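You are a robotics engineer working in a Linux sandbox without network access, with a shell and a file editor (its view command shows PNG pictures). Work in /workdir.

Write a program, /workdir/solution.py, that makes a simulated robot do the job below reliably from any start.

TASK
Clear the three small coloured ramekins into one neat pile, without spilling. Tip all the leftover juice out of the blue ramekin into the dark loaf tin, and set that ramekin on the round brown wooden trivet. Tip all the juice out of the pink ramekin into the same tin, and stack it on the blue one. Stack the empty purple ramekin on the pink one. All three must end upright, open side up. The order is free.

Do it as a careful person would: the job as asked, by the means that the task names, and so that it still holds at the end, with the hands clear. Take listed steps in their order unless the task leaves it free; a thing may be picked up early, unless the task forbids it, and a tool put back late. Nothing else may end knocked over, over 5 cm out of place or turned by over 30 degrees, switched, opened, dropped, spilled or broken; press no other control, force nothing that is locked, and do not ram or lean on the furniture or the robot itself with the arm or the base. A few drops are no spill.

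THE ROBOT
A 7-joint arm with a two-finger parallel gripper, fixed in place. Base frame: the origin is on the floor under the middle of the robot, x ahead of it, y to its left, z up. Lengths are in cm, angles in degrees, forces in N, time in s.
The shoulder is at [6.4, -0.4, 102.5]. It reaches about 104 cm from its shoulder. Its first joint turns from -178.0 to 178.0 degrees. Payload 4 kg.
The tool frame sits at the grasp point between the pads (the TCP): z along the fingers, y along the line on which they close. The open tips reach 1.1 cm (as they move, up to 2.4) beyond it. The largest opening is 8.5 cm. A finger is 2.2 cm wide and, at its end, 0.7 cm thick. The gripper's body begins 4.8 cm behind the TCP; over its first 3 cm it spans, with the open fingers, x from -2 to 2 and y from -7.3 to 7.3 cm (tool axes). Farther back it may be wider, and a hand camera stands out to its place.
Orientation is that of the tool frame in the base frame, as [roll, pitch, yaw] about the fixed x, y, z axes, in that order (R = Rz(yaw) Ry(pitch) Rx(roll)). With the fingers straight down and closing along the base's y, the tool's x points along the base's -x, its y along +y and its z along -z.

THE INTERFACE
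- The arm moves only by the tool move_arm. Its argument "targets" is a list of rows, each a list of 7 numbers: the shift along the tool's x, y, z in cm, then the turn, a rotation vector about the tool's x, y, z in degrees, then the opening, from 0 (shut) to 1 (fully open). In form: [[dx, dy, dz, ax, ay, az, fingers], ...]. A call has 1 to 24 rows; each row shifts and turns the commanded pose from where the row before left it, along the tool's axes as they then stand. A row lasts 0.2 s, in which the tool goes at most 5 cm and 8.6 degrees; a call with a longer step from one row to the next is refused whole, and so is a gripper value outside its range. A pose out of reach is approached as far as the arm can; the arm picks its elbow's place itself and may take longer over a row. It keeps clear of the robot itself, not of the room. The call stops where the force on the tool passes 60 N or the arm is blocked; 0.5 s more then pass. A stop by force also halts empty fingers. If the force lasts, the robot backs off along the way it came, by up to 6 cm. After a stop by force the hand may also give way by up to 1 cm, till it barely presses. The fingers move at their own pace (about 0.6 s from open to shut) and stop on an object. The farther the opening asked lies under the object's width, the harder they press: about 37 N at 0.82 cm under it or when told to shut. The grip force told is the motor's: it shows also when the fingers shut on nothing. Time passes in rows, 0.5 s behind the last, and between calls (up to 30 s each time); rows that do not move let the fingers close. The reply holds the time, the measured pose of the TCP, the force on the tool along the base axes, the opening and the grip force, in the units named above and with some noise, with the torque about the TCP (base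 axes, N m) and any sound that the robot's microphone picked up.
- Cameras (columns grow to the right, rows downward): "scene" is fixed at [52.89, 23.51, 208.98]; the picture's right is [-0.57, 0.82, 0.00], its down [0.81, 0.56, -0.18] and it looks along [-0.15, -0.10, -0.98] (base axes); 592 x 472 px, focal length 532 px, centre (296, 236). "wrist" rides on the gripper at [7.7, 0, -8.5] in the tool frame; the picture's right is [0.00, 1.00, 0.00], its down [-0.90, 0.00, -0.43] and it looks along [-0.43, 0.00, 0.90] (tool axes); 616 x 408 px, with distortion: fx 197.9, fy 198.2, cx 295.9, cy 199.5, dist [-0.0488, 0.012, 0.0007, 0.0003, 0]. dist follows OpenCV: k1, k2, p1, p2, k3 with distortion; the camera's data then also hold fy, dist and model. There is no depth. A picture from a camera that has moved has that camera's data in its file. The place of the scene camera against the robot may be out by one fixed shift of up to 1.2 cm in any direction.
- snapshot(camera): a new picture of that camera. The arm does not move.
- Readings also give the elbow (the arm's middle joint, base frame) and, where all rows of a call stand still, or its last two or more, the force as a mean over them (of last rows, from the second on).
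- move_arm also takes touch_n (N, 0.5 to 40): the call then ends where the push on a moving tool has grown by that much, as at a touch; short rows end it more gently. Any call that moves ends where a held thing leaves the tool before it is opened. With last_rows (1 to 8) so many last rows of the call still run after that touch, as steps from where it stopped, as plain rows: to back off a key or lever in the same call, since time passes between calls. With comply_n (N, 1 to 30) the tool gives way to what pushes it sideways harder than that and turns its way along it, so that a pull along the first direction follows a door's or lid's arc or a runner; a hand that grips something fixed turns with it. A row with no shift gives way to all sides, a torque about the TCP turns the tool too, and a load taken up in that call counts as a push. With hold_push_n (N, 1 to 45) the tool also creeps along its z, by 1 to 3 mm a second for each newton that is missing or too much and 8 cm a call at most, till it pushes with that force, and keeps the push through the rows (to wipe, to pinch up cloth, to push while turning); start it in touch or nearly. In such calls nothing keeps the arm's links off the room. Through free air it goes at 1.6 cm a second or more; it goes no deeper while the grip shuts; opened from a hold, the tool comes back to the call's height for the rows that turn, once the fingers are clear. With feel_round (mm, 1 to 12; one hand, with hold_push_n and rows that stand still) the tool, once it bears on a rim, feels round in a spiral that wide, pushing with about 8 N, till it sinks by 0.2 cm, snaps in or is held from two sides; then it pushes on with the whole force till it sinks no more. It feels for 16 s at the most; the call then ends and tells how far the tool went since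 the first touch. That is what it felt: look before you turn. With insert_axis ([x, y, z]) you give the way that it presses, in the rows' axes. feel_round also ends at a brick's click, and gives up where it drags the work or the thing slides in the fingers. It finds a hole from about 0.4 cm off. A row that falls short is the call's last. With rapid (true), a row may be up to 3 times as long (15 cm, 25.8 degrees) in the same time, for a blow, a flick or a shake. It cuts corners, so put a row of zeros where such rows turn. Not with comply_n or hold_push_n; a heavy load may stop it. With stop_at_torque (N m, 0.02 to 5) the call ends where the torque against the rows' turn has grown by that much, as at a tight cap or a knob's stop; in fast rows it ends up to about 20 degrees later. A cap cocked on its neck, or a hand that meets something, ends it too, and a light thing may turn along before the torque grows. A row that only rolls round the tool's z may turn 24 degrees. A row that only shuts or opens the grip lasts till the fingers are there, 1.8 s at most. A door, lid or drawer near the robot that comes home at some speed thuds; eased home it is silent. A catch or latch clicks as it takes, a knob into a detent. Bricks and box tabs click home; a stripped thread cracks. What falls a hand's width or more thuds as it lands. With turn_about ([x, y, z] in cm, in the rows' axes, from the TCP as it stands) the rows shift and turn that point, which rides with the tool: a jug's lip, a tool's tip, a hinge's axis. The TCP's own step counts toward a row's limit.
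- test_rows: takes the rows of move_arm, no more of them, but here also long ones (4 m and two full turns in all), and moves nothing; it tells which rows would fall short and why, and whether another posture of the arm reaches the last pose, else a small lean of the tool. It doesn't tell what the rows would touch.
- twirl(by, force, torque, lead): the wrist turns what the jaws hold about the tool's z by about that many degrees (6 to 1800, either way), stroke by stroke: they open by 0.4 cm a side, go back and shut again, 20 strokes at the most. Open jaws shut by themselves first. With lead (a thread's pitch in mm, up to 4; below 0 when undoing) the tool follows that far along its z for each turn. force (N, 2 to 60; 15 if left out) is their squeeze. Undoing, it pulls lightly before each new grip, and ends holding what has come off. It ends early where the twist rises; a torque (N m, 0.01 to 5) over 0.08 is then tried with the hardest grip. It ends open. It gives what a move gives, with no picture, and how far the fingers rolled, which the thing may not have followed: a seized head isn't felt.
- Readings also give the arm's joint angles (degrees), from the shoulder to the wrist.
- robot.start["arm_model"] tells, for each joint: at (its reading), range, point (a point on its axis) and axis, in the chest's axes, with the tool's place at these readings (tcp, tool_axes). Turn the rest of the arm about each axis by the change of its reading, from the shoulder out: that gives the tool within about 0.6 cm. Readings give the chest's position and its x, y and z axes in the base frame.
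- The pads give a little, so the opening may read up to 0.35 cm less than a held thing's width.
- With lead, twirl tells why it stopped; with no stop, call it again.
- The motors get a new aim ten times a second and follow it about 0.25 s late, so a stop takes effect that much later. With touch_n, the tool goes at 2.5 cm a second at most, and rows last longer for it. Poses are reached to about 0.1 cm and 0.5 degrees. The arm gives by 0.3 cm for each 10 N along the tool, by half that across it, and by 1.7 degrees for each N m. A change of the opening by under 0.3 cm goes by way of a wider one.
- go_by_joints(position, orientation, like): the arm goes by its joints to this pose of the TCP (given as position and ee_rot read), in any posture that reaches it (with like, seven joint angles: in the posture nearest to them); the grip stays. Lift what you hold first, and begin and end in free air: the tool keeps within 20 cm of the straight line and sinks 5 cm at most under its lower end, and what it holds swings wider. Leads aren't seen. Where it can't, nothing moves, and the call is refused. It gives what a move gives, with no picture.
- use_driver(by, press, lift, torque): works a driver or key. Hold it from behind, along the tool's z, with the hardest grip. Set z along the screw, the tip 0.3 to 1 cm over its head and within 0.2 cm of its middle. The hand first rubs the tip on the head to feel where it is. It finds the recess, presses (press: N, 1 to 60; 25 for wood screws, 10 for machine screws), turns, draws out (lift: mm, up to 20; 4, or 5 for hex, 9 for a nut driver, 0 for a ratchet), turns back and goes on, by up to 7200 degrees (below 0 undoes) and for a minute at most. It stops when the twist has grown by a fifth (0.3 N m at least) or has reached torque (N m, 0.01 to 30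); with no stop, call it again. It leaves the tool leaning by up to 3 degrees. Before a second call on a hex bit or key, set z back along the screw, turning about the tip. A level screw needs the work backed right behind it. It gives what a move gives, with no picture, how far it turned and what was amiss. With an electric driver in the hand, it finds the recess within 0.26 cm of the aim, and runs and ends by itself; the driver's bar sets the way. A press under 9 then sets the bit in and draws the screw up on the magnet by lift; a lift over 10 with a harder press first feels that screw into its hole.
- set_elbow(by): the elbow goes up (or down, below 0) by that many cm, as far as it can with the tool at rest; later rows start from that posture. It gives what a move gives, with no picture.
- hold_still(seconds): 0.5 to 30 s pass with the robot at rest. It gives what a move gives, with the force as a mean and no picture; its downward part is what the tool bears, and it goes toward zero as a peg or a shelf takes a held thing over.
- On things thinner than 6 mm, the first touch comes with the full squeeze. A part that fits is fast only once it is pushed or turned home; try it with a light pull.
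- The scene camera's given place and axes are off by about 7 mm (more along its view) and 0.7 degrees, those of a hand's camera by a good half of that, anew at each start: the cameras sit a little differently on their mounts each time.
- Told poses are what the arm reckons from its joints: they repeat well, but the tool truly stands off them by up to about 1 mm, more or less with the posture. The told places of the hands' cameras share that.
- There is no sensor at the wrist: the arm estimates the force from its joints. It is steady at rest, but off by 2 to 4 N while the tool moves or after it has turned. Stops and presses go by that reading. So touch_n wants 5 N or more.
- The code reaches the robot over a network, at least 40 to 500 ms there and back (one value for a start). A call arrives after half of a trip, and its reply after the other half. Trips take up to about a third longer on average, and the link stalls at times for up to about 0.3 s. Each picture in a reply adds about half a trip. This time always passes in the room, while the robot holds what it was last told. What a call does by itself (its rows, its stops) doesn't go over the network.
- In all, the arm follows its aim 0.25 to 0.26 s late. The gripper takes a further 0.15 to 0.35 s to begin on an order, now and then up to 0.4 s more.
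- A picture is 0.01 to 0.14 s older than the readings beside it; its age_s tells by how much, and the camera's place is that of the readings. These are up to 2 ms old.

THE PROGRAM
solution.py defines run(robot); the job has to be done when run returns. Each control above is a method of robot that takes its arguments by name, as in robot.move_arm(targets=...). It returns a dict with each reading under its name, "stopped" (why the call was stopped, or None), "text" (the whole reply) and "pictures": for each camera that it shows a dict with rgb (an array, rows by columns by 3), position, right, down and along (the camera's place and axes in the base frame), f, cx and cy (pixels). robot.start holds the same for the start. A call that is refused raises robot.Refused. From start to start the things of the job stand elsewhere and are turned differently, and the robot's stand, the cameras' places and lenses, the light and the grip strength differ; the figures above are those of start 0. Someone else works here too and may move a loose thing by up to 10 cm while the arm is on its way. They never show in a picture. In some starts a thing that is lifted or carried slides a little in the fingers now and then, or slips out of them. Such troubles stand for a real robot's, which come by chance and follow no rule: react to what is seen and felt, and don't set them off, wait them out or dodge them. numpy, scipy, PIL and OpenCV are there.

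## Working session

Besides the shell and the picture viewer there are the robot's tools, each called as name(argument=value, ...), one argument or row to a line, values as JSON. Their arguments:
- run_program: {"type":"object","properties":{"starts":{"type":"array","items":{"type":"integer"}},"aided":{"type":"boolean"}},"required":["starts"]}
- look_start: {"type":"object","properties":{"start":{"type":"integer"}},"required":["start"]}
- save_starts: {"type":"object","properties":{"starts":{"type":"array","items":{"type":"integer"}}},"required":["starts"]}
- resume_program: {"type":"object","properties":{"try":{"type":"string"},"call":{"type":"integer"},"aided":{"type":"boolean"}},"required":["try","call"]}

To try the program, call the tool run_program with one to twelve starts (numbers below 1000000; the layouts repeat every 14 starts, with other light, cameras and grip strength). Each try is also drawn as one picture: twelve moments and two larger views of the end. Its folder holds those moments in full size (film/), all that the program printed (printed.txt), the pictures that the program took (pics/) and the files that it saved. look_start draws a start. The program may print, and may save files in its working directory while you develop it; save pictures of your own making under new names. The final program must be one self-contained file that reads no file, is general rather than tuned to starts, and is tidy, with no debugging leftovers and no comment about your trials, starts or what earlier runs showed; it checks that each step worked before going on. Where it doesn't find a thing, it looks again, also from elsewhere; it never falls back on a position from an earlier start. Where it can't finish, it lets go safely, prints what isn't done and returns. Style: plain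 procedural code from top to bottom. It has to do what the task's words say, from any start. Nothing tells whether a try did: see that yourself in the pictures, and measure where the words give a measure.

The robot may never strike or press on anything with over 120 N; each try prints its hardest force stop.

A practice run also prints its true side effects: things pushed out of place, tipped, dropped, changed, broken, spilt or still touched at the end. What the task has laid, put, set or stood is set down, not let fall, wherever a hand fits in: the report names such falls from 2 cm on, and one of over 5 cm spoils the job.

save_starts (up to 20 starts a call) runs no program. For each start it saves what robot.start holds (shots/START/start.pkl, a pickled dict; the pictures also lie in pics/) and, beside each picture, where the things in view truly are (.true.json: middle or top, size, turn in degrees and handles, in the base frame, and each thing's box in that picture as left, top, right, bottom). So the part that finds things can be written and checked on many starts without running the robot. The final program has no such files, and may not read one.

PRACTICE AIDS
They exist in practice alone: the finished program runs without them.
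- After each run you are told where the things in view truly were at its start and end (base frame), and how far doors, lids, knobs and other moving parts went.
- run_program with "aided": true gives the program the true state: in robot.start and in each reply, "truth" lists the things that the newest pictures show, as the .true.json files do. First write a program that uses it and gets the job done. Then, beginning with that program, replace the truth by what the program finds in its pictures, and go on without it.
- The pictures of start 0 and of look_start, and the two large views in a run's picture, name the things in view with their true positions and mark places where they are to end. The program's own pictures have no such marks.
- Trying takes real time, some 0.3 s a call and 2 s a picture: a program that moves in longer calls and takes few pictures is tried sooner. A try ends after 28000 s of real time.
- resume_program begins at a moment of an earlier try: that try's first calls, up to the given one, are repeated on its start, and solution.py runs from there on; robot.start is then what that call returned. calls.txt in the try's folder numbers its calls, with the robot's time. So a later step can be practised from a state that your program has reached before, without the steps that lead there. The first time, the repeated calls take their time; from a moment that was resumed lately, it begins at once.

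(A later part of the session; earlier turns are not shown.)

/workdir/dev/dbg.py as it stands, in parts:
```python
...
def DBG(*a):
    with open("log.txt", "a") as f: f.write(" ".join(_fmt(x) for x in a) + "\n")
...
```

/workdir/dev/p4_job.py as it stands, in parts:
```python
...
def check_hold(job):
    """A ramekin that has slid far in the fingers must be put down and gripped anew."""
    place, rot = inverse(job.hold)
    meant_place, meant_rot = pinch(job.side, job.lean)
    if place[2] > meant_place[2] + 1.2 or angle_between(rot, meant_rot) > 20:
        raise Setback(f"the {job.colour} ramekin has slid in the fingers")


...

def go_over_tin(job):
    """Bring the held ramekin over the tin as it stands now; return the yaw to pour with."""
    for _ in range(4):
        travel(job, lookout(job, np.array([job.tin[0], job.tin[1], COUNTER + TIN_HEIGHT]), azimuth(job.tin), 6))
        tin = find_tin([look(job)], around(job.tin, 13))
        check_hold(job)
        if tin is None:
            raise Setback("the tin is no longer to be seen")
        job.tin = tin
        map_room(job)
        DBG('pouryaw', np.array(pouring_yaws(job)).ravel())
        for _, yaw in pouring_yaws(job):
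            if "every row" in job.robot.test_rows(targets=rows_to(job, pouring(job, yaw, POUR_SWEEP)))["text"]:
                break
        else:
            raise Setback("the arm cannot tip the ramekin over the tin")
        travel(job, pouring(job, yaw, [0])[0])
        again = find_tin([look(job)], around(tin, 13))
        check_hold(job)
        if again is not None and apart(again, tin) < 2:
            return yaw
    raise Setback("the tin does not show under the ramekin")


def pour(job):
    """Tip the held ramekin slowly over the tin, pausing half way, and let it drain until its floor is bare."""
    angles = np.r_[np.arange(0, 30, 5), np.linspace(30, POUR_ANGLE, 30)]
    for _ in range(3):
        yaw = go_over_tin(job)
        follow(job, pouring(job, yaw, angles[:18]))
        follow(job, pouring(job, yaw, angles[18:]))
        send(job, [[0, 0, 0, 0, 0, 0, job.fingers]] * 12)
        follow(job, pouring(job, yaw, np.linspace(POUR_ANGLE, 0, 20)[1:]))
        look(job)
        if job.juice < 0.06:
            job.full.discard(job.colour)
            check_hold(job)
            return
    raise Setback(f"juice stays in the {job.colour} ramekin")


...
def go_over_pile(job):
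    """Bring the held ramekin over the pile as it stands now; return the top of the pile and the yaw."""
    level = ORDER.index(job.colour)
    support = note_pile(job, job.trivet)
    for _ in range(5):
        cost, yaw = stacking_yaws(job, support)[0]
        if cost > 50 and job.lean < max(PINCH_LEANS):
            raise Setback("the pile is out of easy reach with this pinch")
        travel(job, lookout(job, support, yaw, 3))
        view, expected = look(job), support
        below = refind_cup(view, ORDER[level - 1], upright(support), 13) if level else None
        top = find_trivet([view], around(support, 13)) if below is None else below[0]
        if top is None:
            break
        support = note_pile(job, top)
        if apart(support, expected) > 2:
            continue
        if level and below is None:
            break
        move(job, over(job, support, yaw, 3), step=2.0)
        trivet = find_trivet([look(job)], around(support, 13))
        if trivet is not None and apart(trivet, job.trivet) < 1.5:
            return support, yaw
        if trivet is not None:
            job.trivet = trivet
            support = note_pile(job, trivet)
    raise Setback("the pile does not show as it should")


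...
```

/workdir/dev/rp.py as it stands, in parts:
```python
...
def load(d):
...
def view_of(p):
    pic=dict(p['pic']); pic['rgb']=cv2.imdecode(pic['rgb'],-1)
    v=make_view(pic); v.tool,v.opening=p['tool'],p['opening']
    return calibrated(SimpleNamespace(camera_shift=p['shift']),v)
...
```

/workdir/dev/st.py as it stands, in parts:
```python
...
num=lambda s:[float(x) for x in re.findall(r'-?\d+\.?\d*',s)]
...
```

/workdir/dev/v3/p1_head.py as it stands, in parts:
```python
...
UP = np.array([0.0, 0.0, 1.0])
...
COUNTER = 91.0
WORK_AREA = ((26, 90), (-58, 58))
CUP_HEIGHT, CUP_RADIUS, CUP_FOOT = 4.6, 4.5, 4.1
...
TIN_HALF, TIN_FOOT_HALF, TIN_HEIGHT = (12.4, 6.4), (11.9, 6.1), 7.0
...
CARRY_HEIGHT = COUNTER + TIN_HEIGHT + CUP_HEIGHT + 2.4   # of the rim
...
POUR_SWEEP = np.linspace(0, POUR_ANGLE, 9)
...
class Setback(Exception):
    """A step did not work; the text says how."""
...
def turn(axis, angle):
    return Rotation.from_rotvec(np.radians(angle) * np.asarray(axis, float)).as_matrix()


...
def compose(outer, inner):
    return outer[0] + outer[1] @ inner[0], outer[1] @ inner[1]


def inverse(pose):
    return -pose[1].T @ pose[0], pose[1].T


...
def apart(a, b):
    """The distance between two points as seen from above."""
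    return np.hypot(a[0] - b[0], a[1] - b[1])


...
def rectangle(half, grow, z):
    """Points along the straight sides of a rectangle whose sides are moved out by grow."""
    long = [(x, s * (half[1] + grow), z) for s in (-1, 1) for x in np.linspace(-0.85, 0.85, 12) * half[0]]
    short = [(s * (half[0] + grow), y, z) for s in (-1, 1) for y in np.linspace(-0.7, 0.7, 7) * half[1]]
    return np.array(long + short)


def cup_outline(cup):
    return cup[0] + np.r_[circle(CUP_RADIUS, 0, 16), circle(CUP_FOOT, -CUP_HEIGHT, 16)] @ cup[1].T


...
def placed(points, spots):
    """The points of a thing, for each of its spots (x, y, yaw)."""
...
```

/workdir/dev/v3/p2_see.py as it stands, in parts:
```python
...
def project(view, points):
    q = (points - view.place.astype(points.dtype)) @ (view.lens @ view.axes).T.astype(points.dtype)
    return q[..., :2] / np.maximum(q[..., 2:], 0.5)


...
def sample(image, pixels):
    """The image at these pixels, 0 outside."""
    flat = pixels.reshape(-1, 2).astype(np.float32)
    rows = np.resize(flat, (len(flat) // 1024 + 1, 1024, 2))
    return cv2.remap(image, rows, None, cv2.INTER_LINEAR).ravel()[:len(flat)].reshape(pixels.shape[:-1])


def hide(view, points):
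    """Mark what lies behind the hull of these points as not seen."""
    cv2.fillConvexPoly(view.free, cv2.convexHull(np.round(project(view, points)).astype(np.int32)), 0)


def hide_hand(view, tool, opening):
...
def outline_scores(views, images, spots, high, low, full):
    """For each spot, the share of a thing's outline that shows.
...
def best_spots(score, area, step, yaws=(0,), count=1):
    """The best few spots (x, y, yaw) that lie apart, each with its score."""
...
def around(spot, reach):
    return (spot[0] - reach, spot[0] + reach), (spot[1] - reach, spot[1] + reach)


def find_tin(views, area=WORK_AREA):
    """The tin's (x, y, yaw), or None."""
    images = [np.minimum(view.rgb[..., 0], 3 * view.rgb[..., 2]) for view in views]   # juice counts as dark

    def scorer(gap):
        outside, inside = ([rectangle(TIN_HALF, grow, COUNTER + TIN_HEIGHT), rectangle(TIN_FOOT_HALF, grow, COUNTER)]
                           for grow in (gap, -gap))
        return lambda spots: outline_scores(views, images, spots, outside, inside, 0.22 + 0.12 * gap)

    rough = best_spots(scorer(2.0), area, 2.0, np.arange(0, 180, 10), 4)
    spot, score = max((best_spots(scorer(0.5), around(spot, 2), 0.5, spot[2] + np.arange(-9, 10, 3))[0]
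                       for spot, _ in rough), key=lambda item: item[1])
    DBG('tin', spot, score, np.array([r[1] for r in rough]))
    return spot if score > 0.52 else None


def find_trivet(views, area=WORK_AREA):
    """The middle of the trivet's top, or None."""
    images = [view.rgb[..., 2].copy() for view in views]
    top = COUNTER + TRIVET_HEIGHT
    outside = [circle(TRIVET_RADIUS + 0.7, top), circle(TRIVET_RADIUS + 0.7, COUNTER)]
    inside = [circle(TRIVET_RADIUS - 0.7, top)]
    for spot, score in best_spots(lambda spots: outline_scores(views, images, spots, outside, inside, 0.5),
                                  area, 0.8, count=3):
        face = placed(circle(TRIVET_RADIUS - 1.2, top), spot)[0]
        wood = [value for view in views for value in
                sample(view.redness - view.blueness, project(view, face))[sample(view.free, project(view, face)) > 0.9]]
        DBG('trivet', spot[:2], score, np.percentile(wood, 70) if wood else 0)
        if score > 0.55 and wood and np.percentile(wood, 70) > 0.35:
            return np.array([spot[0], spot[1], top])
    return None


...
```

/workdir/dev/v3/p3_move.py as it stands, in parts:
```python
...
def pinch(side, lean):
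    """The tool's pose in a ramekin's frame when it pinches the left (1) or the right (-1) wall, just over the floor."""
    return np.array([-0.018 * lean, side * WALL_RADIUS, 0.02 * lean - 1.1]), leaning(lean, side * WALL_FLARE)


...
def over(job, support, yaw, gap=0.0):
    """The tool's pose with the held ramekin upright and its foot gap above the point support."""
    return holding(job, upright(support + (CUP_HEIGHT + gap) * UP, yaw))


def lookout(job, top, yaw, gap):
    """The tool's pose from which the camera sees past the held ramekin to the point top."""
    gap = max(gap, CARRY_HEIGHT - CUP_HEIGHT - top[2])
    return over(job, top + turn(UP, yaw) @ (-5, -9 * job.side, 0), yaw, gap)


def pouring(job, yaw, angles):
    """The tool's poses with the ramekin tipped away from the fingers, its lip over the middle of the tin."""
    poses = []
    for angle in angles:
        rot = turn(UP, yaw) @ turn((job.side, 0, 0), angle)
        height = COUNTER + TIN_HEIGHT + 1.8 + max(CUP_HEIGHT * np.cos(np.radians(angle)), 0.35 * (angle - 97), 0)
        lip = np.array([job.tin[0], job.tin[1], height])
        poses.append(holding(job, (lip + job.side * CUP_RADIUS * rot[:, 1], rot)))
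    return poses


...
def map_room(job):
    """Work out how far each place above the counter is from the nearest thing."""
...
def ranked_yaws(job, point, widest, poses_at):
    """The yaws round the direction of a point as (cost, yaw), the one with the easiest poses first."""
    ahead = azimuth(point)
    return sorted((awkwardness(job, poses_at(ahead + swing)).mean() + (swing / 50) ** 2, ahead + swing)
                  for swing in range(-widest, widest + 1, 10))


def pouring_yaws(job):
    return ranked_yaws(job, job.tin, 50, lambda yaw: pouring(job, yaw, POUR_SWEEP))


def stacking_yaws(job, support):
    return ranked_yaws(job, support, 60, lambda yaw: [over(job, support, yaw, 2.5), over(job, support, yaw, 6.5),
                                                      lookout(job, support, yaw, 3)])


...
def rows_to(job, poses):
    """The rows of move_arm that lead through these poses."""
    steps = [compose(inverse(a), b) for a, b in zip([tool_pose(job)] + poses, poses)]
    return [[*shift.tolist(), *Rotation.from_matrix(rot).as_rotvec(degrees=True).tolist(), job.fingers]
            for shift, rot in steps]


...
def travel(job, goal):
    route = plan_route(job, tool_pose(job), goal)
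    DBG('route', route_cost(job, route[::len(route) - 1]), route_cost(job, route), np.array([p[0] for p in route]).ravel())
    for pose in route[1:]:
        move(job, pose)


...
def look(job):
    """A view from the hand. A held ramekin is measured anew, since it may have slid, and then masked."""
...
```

```bash
cd /workdir && cat dev/t22.py dev/t23.py dev/t24.py dev/rp.py dev/build.py; ls; ls runs 2>/dev/null | tail -30
```

```text
from rp import *
import json, multiprocessing as mp
def truth(s):
    t=next(t for t in json.load(open(f'../shots/{s%14}/pics/000_scene.true.json'))['things'] if t['name']=='loaf tin')
    return np.array([*t['centre'][:2],t['yaw']])
def collect(d):
    s=int(d.split('start')[1]); T=truth(s); out=[]
    L=open(d+'/log.txt').read().splitlines(); idx=[]; cur=None
    for l in L:
        if l.startswith('PIC'): cur=int(l.split()[1])
        if l.startswith('tin'): idx.append(cur)
    P=load(d); seen=[]
    for i in idx:
        p=P[i]
        if p['hold'] is None: continue
        key=(p['colour'],*np.round(p['tool'][0][:2]/2))
        if key in seen: continue
        seen.append(key); out.append((d[-10:],i,T,p))
    return out
if __name__=='__main__':
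    A=sum((collect(d) for d in sorted(glob.glob('../runs/016*')+glob.glob('../runs/018*')+glob.glob('../runs/019*'))),[])
    pickle.dump(A,open('tinpics.pkl','wb')); print(len(A))
from rp import *
import multiprocessing as mp
A=pickle.load(open('tinpics.pkl','rb'))
def tin_image(view,mode):
    r=view.rgb
    if mode==0: return np.minimum(r[...,0],3*r[...,2])
    # woodness lifts the counter's wooden edge
    wood=(view.redness>0.15)&(view.redness-view.blueness<0.75)
    return np.where(wood,np.maximum(r[...,0],0.8),np.minimum(r[...,0],3*r[...,2])).astype(np.float32)
def one(a):
    name,i,T,p=a; v=view_of(p); hide(v,cup_outline(compose(v.tool,p['hold'])))
    res=[]
    for mode in (0,1):
        im=[tin_image(v,mode)]
        def scorer(gap):
            o,n=([rectangle(TIN_HALF,g,98),rectangle(TIN_FOOT_HALF,g,91)] for g in (gap,-gap))
            return lambda s: outline_scores([v],im,s,o,n,0.22+0.12*gap)
        loc=lambda c: best_spots(scorer(0.5),around(c,1.2),0.4,c[2]+np.arange(-3,4,3))[0]
        rough=best_spots(scorer(2.0),around(T,13),2.0,np.arange(0,180,10),4)
        ws,wsc=max((best_spots(scorer(0.5),around(s,2),0.5,s[2]+np.arange(-9,10,3))[0] for s,_ in rough),key=lambda x:x[1])
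        ls,lsc=loc(T+(0.5,-0.6,2))
        far=[max(loc(T+(r*np.cos(a),r*np.sin(a),0))[1] for a in np.radians(T[2]+np.arange(0,360,45))) for r in (4,7,10)]
        res.append([apart(ws,T),wsc,apart(ls,T),lsc,*far])
    return name,i,apart(v.tool[0],T),np.array(res)
with mp.Pool(2) as pool: R=pool.map(one,A)
for m in (0,1):
    M=np.array([r[3][m] for r in R]); print('mode',m,'wide wrong>2:',(M[:,0]>2).sum(),'of',len(M),'local err max',M[:,2].max(),'local score min',np.sort(M[:,3])[:6],'deficit',np.sort(M[:,1]-M[:,3])[-6:])
    for k,r in enumerate((4,7,10)): print('  moved',r,'score pct',np.percentile(M[:,4+k],[50,90,100]),'deficit vs true',np.percentile(M[:,3]-M[:,4+k],[0,5,10,25,50]))
for r in R:
    if r[3][:,0].max()>2 or r[3][0,3]<0.8: print(r[0],r[1],'%.0f'%r[2],r[3][0],r[3][1][:4])
from rp import *
import multiprocessing as mp
A=pickle.load(open('tinpics.pkl','rb'))
def parts(view,image,spots,high,low,full):
    pixels=[project(view,placed(e,spots)) for e in high+low]
    values=[sample(image,e) for e in pixels]; free=np.min([sample(view.free,e) for e in pixels],0)
    step=np.max(values[:len(high)],0)-np.max(values[len(high):],0)
    return (np.clip(step/full,-0.3,1)*free).mean(1), free.mean(1)
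def tin_image(view,mode):
    r=view.rgb; base=np.minimum(r[...,0],3*r[...,2])
    if mode==0: return base
    wood=(view.redness>0.15)&(view.redness-view.blueness<0.75)
    return np.where(wood,np.maximum(r[...,0],0.8),base).astype(np.float32)
VAR=[(0,0.3),(0,0.5),(1,0.3),(1,0.5)]
def one(a):
    name,i,T,p=a; v=view_of(p); hide(v,cup_outline(compose(v.tool,p['hold'])))
    res=[]
    for mode,lam in VAR:
        im=tin_image(v,mode)
        def ms(gap,s):
            o,n=([rectangle(TIN_HALF,g,98),rectangle(TIN_FOOT_HALF,g,91)] for g in (gap,-gap))
            return parts(v,im,s,o,n,0.22+0.12*gap)
        def scorer(gap):
            def f(s):
                m,n=ms(gap,s); return m-lam*n
            return f
        loc=lambda c: best_spots(scorer(0.5),around(c,1.2),0.4,c[2]+np.arange(-3,4,3))[0]
        rough=best_spots(scorer(2.0),around(T,13),2.0,np.arange(0,180,10),4)
        ws,wsc=max((best_spots(scorer(0.5),around(s,2),0.5,s[2]+np.arange(-9,10,3))[0] for s,_ in rough),key=lambda x:x[1])
        ls,lsc=loc(T+(0.5,-0.6,2))
        far=[max(loc(T+(r*np.cos(a),r*np.sin(a),0))[1] for a in np.radians(T[2]+np.arange(0,360,45)))/max(wsc,lsc) for r in (4,7,10)]
        m,n=ms(0.5,ws[None])
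        res.append([apart(ws,T),wsc,m[0]/n[0],n[0],lsc/wsc,*far])
    return name,i,p['tool'][0][2]-(p['hold'][0][2])*0,np.array(res)
with mp.Pool(2) as pool: R=pool.map(one,A)
for m,var in enumerate(VAR):
    M=np.array([r[3][m] for r in R]); print(var,'wide err',np.sort(M[:,0])[-8:],'ev min',M[:,1].min().round(2),'share min',M[:,2].min().round(2),'seen min',M[:,3].min().round(2),'local/wide',np.sort(M[:,4])[:5])
    print('   moved 4/7/10 ratio p50,p90,max',*[np.percentile(M[:,5+k],[50,90,100]) for k in range(3)])
for r in R:
    if r[3][2:,0].max()>1.8: print(r[0],r[1],'%.0f'%r[2],r[3][:,0],r[3][3])
import pickle,sys,glob,time,os
import numpy as np,cv2
src=''.join(open(f'/workdir/dev/{p}').read() for p in ('p1_head.py','p2_see.py','p3_move.py','p4_job.py'))
exec(src)
from mont import mont
np.set_printoptions(precision=2,suppress=True,linewidth=200)
LOGS=[]
def DBG(*a): LOGS.append(' '.join(f'{x:.2f}' if isinstance(x,float) else str(x) for x in a))
def MAP(j): return ''
def load(d):
    out=[]
    with open(d+'/pics.pkl','rb') as f:
        while True:
            try: out.append(pickle.load(f))
            except EOFError: break
    sh=next((p['shift'] for p in out if p['shift'] is not None),np.zeros(3))
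    for p in out: p['shift']=sh
    return out
def view_of(p):
    pic=dict(p['pic']); pic['rgb']=cv2.imdecode(pic['rgb'],-1)
    v=make_view(pic); v.tool,v.opening=p['tool'],p['opening']
    return calibrated(SimpleNamespace(camera_shift=p['shift']),v)
def surveys(P):
    idx=[i for i,p in enumerate(P) if p['opening']>8]
    return [idx[k:k+6] for k in range(0,len(idx),6)]
def show(v): return np.clip(np.maximum(v.rgb[:,:,::-1],0)**0.7*200,0,255).astype(np.uint8).copy()
import sys,re
parts=[open(f'/workdir/dev/{p}').read() for p in ('p1_head.py','p2_see.py','p3_move.py','p4_job.py')]
src=''.join(parts)
if len(sys.argv)>1 and sys.argv[1]=='final':
    src=''.join(l for l in src.splitlines(True) if not l.lstrip().startswith('DBG('))
else:
    src+=open('/workdir/dev/dbg.py').read()
if len(sys.argv)>1 and sys.argv[1].startswith('fake'):
    src+=open(f'/workdir/dev/{sys.argv[1]}.py').read()
compile(src,'solution.py','exec')
open('/workdir/solution.py','w').write(src)
print(len(src.splitlines()),'lines')
dev
pics
runs
shots
solution.py
start0
014_start50
015_start115
015_start122
015_start50
016_start113
016_start116
016_start119
016_start48
016_start51
016_start55
017_start116
017_start47
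017_start52
017_start56
018_start116
018_start49
018_start52
018_start55
019_start210
019_start211
019_start212
019_start213
019_start214
019_start215
019_start216
019_start217
019_start218
019_start219
019_start221
019_start223
```

```bash
cd /workdir/dev && cat > t25.py <<'E'
from rp import *
# geometric visibility of the tin's four sides from candidate lookouts
lens=np.array([[197.9,0,295.9],[0,198.2,199.5],[0,0,1]])
AX=np.array([[0,1,0],[-0.90,0,-0.43],[-0.43,0,0.90]]); AX=Rotation.from_matrix(AX).as_matrix()
def view_at(tool,hold):
    v=SimpleNamespace(free=np.ones((408,616),np.float32),lens=lens,axes=AX@tool[1].T,place=tool[0]+tool[1]@(7.7,0,-8.5))
    hide_hand(v,tool,0.7); hide(v,cup_outline(compose(tool,hold))); return v
for lean in (0,12,25):
  print('lean',lean)
  for dx,dy,gap in [(-5,9,6),(0,9,6),(0,9,8),(-1,12,6),(0,11,8),(0,13,8),(-2,11,8),(-2,13,10),(-5,11,8),(-5,13,8),(2,11,6),(2,13,6),(0,13,6),(0,15,6)]:
    job=SimpleNamespace(side=1,lean=lean,hold=inverse(pinch(1,0.6*lean)))
    top=np.array([60,0,98.]); tool=over(job,top+(dx,-dy,0),0,gap); v=view_at(tool,job.hold)
    R=[]
    for yaw in range(0,180,10):
        f=np.min([sample(v.free,project(v,placed(e,(60,0,yaw))[0])) for e in (rectangle(TIN_HALF,.5,98),rectangle(TIN_FOOT_HALF,.5,91),rectangle(TIN_HALF,-.5,98),rectangle(TIN_FOOT_HALF,-.5,91))],0)
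        R.append([f.mean(),min(f[:12].mean(),f[12:24].mean()),min(f[24:31].mean(),f[31:].mean()),max(f[24:31].mean(),f[31:].mean())])
    R=np.array(R); print('  ',(dx,dy,gap),'min',R.min(0),'mean',R.mean(0))
E
python3 t25.py
```

```text
lean 0
   (-5, 9, 6) min [0.47 0.58 0.   0.  ] mean [0.69 0.69 0.32 0.68]
   (0, 9, 6) min [0.63 0.08 0.   1.  ] mean [0.67 0.47 0.26 1.  ]
   (0, 9, 8) min [0.63 0.17 0.   1.  ] mean [0.71 0.54 0.32 1.  ]
   (-1, 12, 6) min [0.63 0.58 0.   0.57] mean [0.77 0.74 0.37 0.89]
   (0, 11, 8) min [0.68 0.58 0.   1.  ] mean [0.77 0.69 0.35 1.  ]
   (0, 13, 8) min [0.71 0.72 0.   1.  ] mean [0.82 0.8  0.4  1.  ]
   (-2, 11, 8) min [0.61 0.67 0.   0.29] mean [0.8  0.81 0.44 0.83]
   (-2, 13, 10) min [0.82 0.83 0.   0.86] mean [0.91 0.94 0.66 0.97]
   (-5, 11, 8) min [0.62 0.67 0.   0.29] mean [0.79 0.82 0.36 0.85]
   (-5, 13, 8) min [0.68 0.75 0.   0.43] mean [0.82 0.86 0.4  0.89]
   (2, 11, 6) min [0.61 0.   0.   1.  ] mean [0.64 0.41 0.21 1.  ]
   (2, 13, 6) min [0.63 0.17 0.   1.  ] mean [0.7  0.54 0.25 1.  ]
   (0, 13, 6) min [0.68 0.67 0.   1.  ] mean [0.78 0.73 0.34 1.  ]
   (0, 15, 6) min [0.68 0.75 0.   0.74] mean [0.82 0.82 0.41 0.94]
lean 12
   (-5, 9, 6) min [0.5  0.58 0.   0.  ] mean [0.72 0.72 0.37 0.72]
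   (0, 9, 6) min [0.58 0.   0.   1.  ] mean [0.62 0.37 0.21 1.  ]
   (0, 9, 8) min [0.61 0.   0.   1.  ] mean [0.66 0.44 0.24 1.  ]
   (-1, 12, 6) min [0.66 0.25 0.   1.  ] mean [0.75 0.65 0.32 1.  ]
   (0, 11, 8) min [0.63 0.17 0.   1.  ] mean [0.71 0.56 0.28 1.  ]
   (0, 13, 8) min [0.68 0.58 0.   1.  ] mean [0.77 0.71 0.32 1.  ]
   (-2, 11, 8) min [0.68 0.58 0.   1.  ] mean [0.79 0.73 0.38 1.  ]
   (-2, 13, 10) min [0.74 0.75 0.   1.  ] mean [0.86 0.87 0.46 1.  ]
   (-5, 11, 8) min [0.61 0.75 0.   0.14] mean [0.81 0.85 0.43 0.82]
   (-5, 13, 8) min [0.68 0.83 0.   0.43] mean [0.85 0.91 0.49 0.87]
   (2, 11, 6) min [0.58 0.   0.   0.86] mean [0.6  0.35 0.16 0.98]
   (2, 13, 6) min [0.61 0.   0.   1.  ] mean [0.65 0.44 0.2  1.  ]
   (0, 13, 6) min [0.66 0.25 0.   1.  ] mean [0.74 0.63 0.28 1.  ]
   (0, 15, 6) min [0.68 0.67 0.   1.  ] mean [0.79 0.74 0.35 1.  ]
lean 25
   (-5, 9, 6) min [0.67 0.5  0.   0.86] mean [0.77 0.66 0.4  0.98]
   (0, 9, 6) min [0.57 0.   0.   0.86] mean [0.59 0.32 0.17 0.99]
   (0, 9, 8) min [0.58 0.   0.   0.86] mean [0.6  0.34 0.18 0.99]
   (-1, 12, 6) min [0.66 0.08 0.   1.  ] mean [0.69 0.51 0.25 1.  ]
   (0, 11, 8) min [0.63 0.   0.   1.  ] mean [0.65 0.43 0.22 1.  ]
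   (0, 13, 8) min [0.63 0.12 0.   1.  ] mean [0.7  0.55 0.26 1.  ]
   (-2, 11, 8) min [0.66 0.25 0.   1.  ] mean [0.74 0.62 0.31 1.  ]
   (-2, 13, 10) min [0.71 0.67 0.   1.  ] mean [0.8  0.77 0.38 1.  ]
   (-5, 11, 8) min [0.71 0.67 0.   1.  ] mean [0.84 0.82 0.46 1.  ]
   (-5, 13, 8) min [0.76 0.83 0.   1.  ] mean [0.88 0.91 0.52 1.  ]
   (2, 11, 6) min [0.55 0.   0.   0.76] mean [0.57 0.3  0.13 0.98]
   (2, 13, 6) min [0.58 0.   0.   0.86] mean [0.6  0.36 0.16 0.98]
   (0, 13, 6) min [0.63 0.07 0.   1.  ] mean [0.67 0.49 0.23 1.  ]
   (0, 15, 6) min [0.66 0.2  0.   1.  ] mean [0.73 0.6  0.29 1.  ]
```

```bash
cd /workdir/dev && cat > t26.py <<'E'
from rp import *
import multiprocessing as mp
A=[a for a in pickle.load(open('tinpics.pkl','rb')) if a[3]['tool'][0][2]<105.6]
def one(a):
    name,i,T,p=a; v=view_of(p); hide(v,cup_outline(compose(v.tool,p['hold'])))
    r=v.rgb; im=[np.minimum(r[...,0],3*r[...,2])]
    o,n=([rectangle(TIN_HALF,g,98),rectangle(TIN_FOOT_HALF,g,91)] for g in (.5,-.5))
    sc=lambda s: outline_scores([v],im,s,o,n,0.28)
    loc=lambda c: best_spots(sc,around(c,1.2),0.4,c[2]+np.arange(-3,4,3))[0][1]
    u=np.array([np.cos(np.radians(T[2])),np.sin(np.radians(T[2])),0]); w=np.array([-u[1],u[0],0])
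    return name,i,[loc(T+(0.5,-0.6,2))]+[loc(T+s*d) for d in (3*w,5*w,7*u,10*u,5*u+4*w,5*u-4*w) for s in (1,-1)]
with mp.Pool(2) as pool: R=pool.map(one,A)
M=np.array([r[2] for r in R]); print(len(M)); print('true',np.sort(M[:,0])[:10])
for k,n in enumerate(['3w','5w','7u','10u','5u+4w','5u-4w']): print(n,np.percentile(M[:,1+2*k:3+2*k],[10,50,75,90,100]))
E
python3 t26.py; sed -i 's/for dx,dy,gap in \[.*\]:/for dx,dy,gap in [(-5,9,6),(-5,9,10),(-5,9,13),(-3,13,10),(-4,12,11),(-3,12,11)]:/' t25.py; python3 t25.py
```

```text
51
true [0.83 0.84 0.88 0.89 0.89 0.89 0.89 0.89 0.9  0.9 ]
3w [0.46 0.65 0.73 0.83 1.  ]
5w [0.33 0.42 0.47 0.52 0.86]
7u [0.31 0.62 0.79 0.88 0.97]
10u [0.12 0.53 0.74 0.85 0.98]
5u+4w [0.09 0.26 0.34 0.41 0.6 ]
5u-4w [0.12 0.26 0.36 0.42 0.76]
lean 0
   (-5, 9, 6) min [0.47 0.58 0.   0.  ] mean [0.69 0.69 0.32 0.68]
   (-5, 9, 10) min [0.61 0.75 0.   0.29] mean [0.8  0.84 0.4  0.83]
   (-5, 9, 13) min [0.68 0.83 0.   0.41] mean [0.85 0.92 0.49 0.88]
   (-3, 13, 10) min [0.78 0.83 0.   0.71] mean [0.89 0.94 0.56 0.95]
   (-4, 12, 11) min [0.74 0.83 0.   0.57] mean [0.87 0.93 0.51 0.92]
   (-3, 12, 11) min [0.76 0.83 0.   0.71] mean [0.9  0.94 0.6  0.95]
lean 12
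   (-5, 9, 6) min [0.5  0.58 0.   0.  ] mean [0.72 0.72 0.37 0.72]
   (-5, 9, 10) min [0.73 0.75 0.   0.58] mean [0.86 0.84 0.57 0.92]
   (-5, 9, 13) min [0.77 0.81 0.   1.  ] mean [0.9  0.89 0.63 1.  ]
   (-3, 13, 10) min [0.76 0.83 0.   1.  ] mean [0.89 0.92 0.55 1.  ]
   (-4, 12, 11) min [0.79 0.83 0.   1.  ] mean [0.92 0.94 0.67 1.  ]
   (-3, 12, 11) min [0.76 0.75 0.   1.  ] mean [0.88 0.89 0.52 1.  ]
lean 25
   (-5, 9, 6) min [0.67 0.5  0.   0.86] mean [0.77 0.66 0.4  0.98]
   (-5, 9, 10) min [0.71 0.67 0.   1.  ] mean [0.81 0.75 0.45 1.  ]
   (-5, 9, 13) min [0.74 0.67 0.   1.  ] mean [0.84 0.81 0.5  1.  ]
   (-3, 13, 10) min [0.74 0.75 0.   1.  ] mean [0.84 0.84 0.43 1.  ]
   (-4, 12, 11) min [0.74 0.75 0.   1.  ] mean [0.86 0.87 0.47 1.  ]
   (-3, 12, 11) min [0.71 0.67 0.   1.  ] mean [0.82 0.8  0.42 1.  ]
```

```bash
cd /workdir/dev && python3 - <<'E'
import re
p=open('p2_see.py').read()
old=p[p.index('def find_tin('):p.index('def find_trivet(')]
new='''def tin_scorer(views, gap):
    """A function that scores spots of the tin by what lies gap outside and inside its outline."""
    images = [np.minimum(view.rgb[..., 0], 3 * view.rgb[..., 2]) for view in views]   # juice counts as dark
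    outside, inside = ([rectangle(TIN_HALF, grow, COUNTER + TIN_HEIGHT), rectangle(TIN_FOOT_HALF, grow, COUNTER)]
                       for grow in (gap, -gap))
    return lambda spots: outline_scores(views, images, spots, outside, inside, 0.22 + 0.12 * gap)


def find_tin(views, area=WORK_AREA):
    """The tin's (x, y, yaw), or None."""
    rough, fine = best_spots(tin_scorer(views, 2.0), area, 2.0, np.arange(0, 180, 10), 4), tin_scorer(views, 0.5)
    spot, score = max((best_spots(fine, around(spot, 2), 0.5, spot[2] + np.arange(-9, 10, 3))[0] for spot, _ in rough),
                      key=lambda item: item[1])
    DBG('tin', spot, score, np.array([r[1] for r in rough]))
    return spot if score > 0.52 else None


def tin_shows(view, tin):
    """Whether as much of the tin as is in view lies at that spot."""
    _, score = best_spots(tin_scorer([view], 0.5), around(tin, 1.2), 0.4, tin[2] + np.arange(-3, 4, 3))[0]
    DBG('tinshows', score)
    return score > 0.78


'''
open('p2_see.py','w').write(p.replace(old,new))

p=open('p3_move.py').read()
old=p[p.index('def lookout('):p.index('def pouring(')]
new='''def pile_lookout(job, top, yaw):
    """The tool's pose from which the camera sees past the held ramekin to the top of the pile."""
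    return over(job, top + turn(UP, yaw) @ (-5, -9 * job.side, 0), yaw, max(3, CARRY_HEIGHT - CUP_HEIGHT - top[2]))


def tin_lookout(job, yaw):
    """The tool's pose from which the camera sees past the held ramekin to the whole tin."""
    top = np.array([job.tin[0], job.tin[1], COUNTER + TIN_HEIGHT])
    return over(job, top + turn(UP, yaw) @ (-3, -13 * job.side, 0), yaw, 10)


'''
p=p.replace(old,new).replace("lookout(job, support, yaw, 3)])","pile_lookout(job, support, yaw)])")
open('p3_move.py','w').write(p)

p=open('p4_job.py').read()
old=p[p.index('def go_over_tin('):p.index('def pour(')]
new='''def go_over_tin(job):
    """Bring the held ramekin over the tin as it stands now; return the yaw to pour with."""
    confirmed = False
    for _ in range(4):
        for _, yaw in pouring_yaws(job):
            if "every row" in job.robot.test_rows(targets=rows_to(job, pouring(job, yaw, POUR_SWEEP)))["text"]:
                break
        else:
            raise Setback("the arm cannot tip the ramekin over the tin")
        DBG('pouryaw', yaw, np.array(pouring_yaws(job)).ravel())
        travel(job, pouring(job, yaw, [0])[0])
        view = look(job)
        check_hold(job)
        if confirmed or tin_shows(view, job.tin):
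            return yaw
        _, yaw = ranked_yaws(job, job.tin, 50, lambda yaw: [tin_lookout(job, yaw)])[0]
        travel(job, tin_lookout(job, yaw))
        tin = find_tin([look(job)], around(job.tin, 13))
        if tin is None:
            raise Setback("the tin is no longer to be seen")
        confirmed, job.tin = apart(tin, job.tin) < 2, tin
        map_room(job)
    raise Setback("the tin does not show under the ramekin")


'''
p=p.replace(old,new).replace("travel(job, lookout(job, support, yaw, 3))","travel(job, pile_lookout(job, support, yaw))")
open('p4_job.py','w').write(p)
E
grep -n "lookout" p*.py; cat fake4.py dbg.py st.py; cd ..; python3 dev/build.py
```

```text
p3_move.py:30:def pile_lookout(job, top, yaw):
p3_move.py:35:def tin_lookout(job, yaw):
p3_move.py:104:                                                      pile_lookout(job, support, yaw)])
p4_job.py:155:        _, yaw = ranked_yaws(job, job.tin, 50, lambda yaw: [tin_lookout(job, yaw)])[0]
p4_job.py:156:        travel(job, tin_lookout(job, yaw))
p4_job.py:226:        travel(job, pile_lookout(job, support, yaw))

_pick, _grip, _N = pick_up, gripping, [0]
def gripping(job, cup, yaw, gap=0.0):
    extra = {1: 2.2, 2: 0.9, 3: 1.6, 5: 1.0}.get(_N[0], 0) if gap == 0 and hasattr(job, "robot") else 0
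    return _grip(job, cup, yaw, gap + extra)
def pick_up(job, colour):
    _N[0] += 1
    _pick(job, colour)
    a = np.radians(_N[0] * 137 + job.trivet[0] * 31 + job.trivet[1] * 17)
    d = 9.5 * np.array([np.cos(a), np.sin(a), 0])
    if job.tin is not None: job.tin = job.tin + (-d[1], d[0], 15)
    job.trivet = job.trivet + d
    DBG('FAKE', d)
    for k, c in list(job.cups.items()):
        if c[0][2] > 97: job.cups[k] = shifted(c, d)
    map_room(job)
POSTURE_LIMIT = 8


import pickle, time
np.set_printoptions(precision=2, suppress=True, linewidth=220)
_LOG = []
def _fmt(x):
    if isinstance(x, (float, np.floating)): return f"{x:.2f}"
    if isinstance(x, dict): return "{" + ", ".join(f"{k}: {_fmt(v)}" for k, v in x.items()) + "}"
    if isinstance(x, tuple): return "(" + " ".join(_fmt(v) for v in x) + ")"
    return str(x)
def DBG(*a):
    with open("log.txt", "a") as f: f.write(" ".join(_fmt(x) for x in a) + "\n")
def REPLY(job):
    r = job.reply
    return f"t={r['time']} p={r['position']} op={r['opening']} F={r['wrist_force']} q={[round(q) for q in r['joint angles']]} el={round(r['elbow'][2])} {r.get('sound') or ''} {('STOP ' + r['stopped'][:110]) if r['stopped'] else ''}"
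def MAP(job):
    _LOG.append(dict(map=job.clutter.astype(np.float16), known=known_things(job)))
    pickle.dump(_LOG, open("log.pkl", "wb"))
    return ""
class _Robot:
    def __init__(s, job): s.job, s.r, s.n = job, job.robot, 0
    def __getattr__(s, k): return getattr(s.r, k)
    def snapshot(s, **k):
        r = s.r.snapshot(**k)
        pic = dict(r["pictures"][k["camera"]]); pic["rgb"] = cv2.imencode(".png", pic["rgb"])[1]
        with open("pics.pkl", "ab") as f:
            pickle.dump(dict(pic=pic, truth=r.get("truth"), tool=tool_pose(s.job), opening=s.job.reply["opening"], hold=s.job.hold, colour=s.job.colour, shift=s.job.camera_shift), f)
        DBG(f"PIC {s.n}", "" if not r.get("truth") else " ".join(f"{t['name'][:3]}{t.get('centre', t.get('top'))}{t.get('tilt', '')}" for t in r["truth"] if t["name"] in ("ramekin", "loaf tin") or "top" in t and t["top"][2] < 94))
        s.n += 1
        return r
def BEGIN(job):
    job.robot = _Robot(job)
    return "begin"
def GAP(job, poses):
    if job.room is None: return 9.0
    places, rots = (np.array(part) for part in zip(*poses))
    g = clearance(job, places[:, None] + HAND[:, :3] @ rots.transpose(0, 2, 1)) - HAND[:, 3]
    return float(g.min()), int(g.min(0).argmin())
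import sys,re,glob,numpy as np
np.set_printoptions(precision=2,suppress=True,linewidth=200)
num=lambda s:[float(x) for x in re.findall(r'-?\d+\.?\d*',s)]
for d in sorted(glob.glob('runs/'+sys.argv[1]+'*'),key=lambda d:int(d.split('start')[1])):
    try: L=open(d+'/log.txt').read().splitlines()
    except: continue
    q=np.array([num(re.search(r'q=\[[^\]]*\]',l)[0]) for l in L if l.startswith('sent')])
    el=min(num(re.search(r'el=\d+',l)[0])[0] for l in L if l.startswith('sent'))
    out=[];prev=None;col=''
    for l in L:
        if l.startswith('grip'):
            prev=None;col=l.split()[1]; v=num(l); out.append(f'|{col[:2]}{v[0]:+.0f} L{v[1]:.0f} y{v[2]:.0f} c{v[3]:.1f}')
        if l.startswith('pouryaw'): out.append('p%.1f'%num(l)[0])
        if l.startswith('held'):
            v=np.array(num(l)); h=v[3:9]
            if prev is not None and (np.abs(h-prev)[:3].max()>0.3 or np.abs(h-prev)[3:].max()>5): out.append(f'slide{np.abs(h-prev)[:3].max():.1f}/{np.abs(h-prev)[3:].max():.0f}')
            if prev is None and abs(h[2])>0.35: out.append(f'first{h[2]:.1f}')
            prev=h
        if l.startswith('foot') and (not 'True' in l or np.abs(num(l)[:3]).max()>0.25): out.append('foot'+str(num(l)[:3]))
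        if l.startswith('SETB'): out.append('SB:'+l[8:][-28:])
        if l.startswith('route') and num(l)[1]>70: out.append('route%.0f'%num(l)[1])
    tin=min(num(l)[3] for l in L if l.startswith('tin')); tv=min(num(l)[2] for l in L if l.startswith('trivet'))
    print(d[5:],'el',el,'|q|',np.abs(q).max(0).astype(int),'q4min',q[:,3].min(),'q6min',q[:,5].min(),'tin',tin,'tv',tv,*out)
1003 lines
```

```bash
cd /workdir && python3 - <<'E'
p=open('dev/st.py').read()
p=p.replace("if l.startswith('tin'))","if l.startswith('tin '))").replace("out.append('p%.1f'%num(l)[0])","out.append('p%.1f'%num(l)[1])\n        if l.startswith('tinshows'): out.append('ts%.2f'%num(l)[0])")
p=p.replace("print(d[5:],","T=num([l for l in L if l.startswith('sent')][-1].split(' t=')[1])[0]\n    print(d[5:],'T%.0f'%T,")
open('dev/st.py','w').write(p)
E
```

```text
(no output)
```

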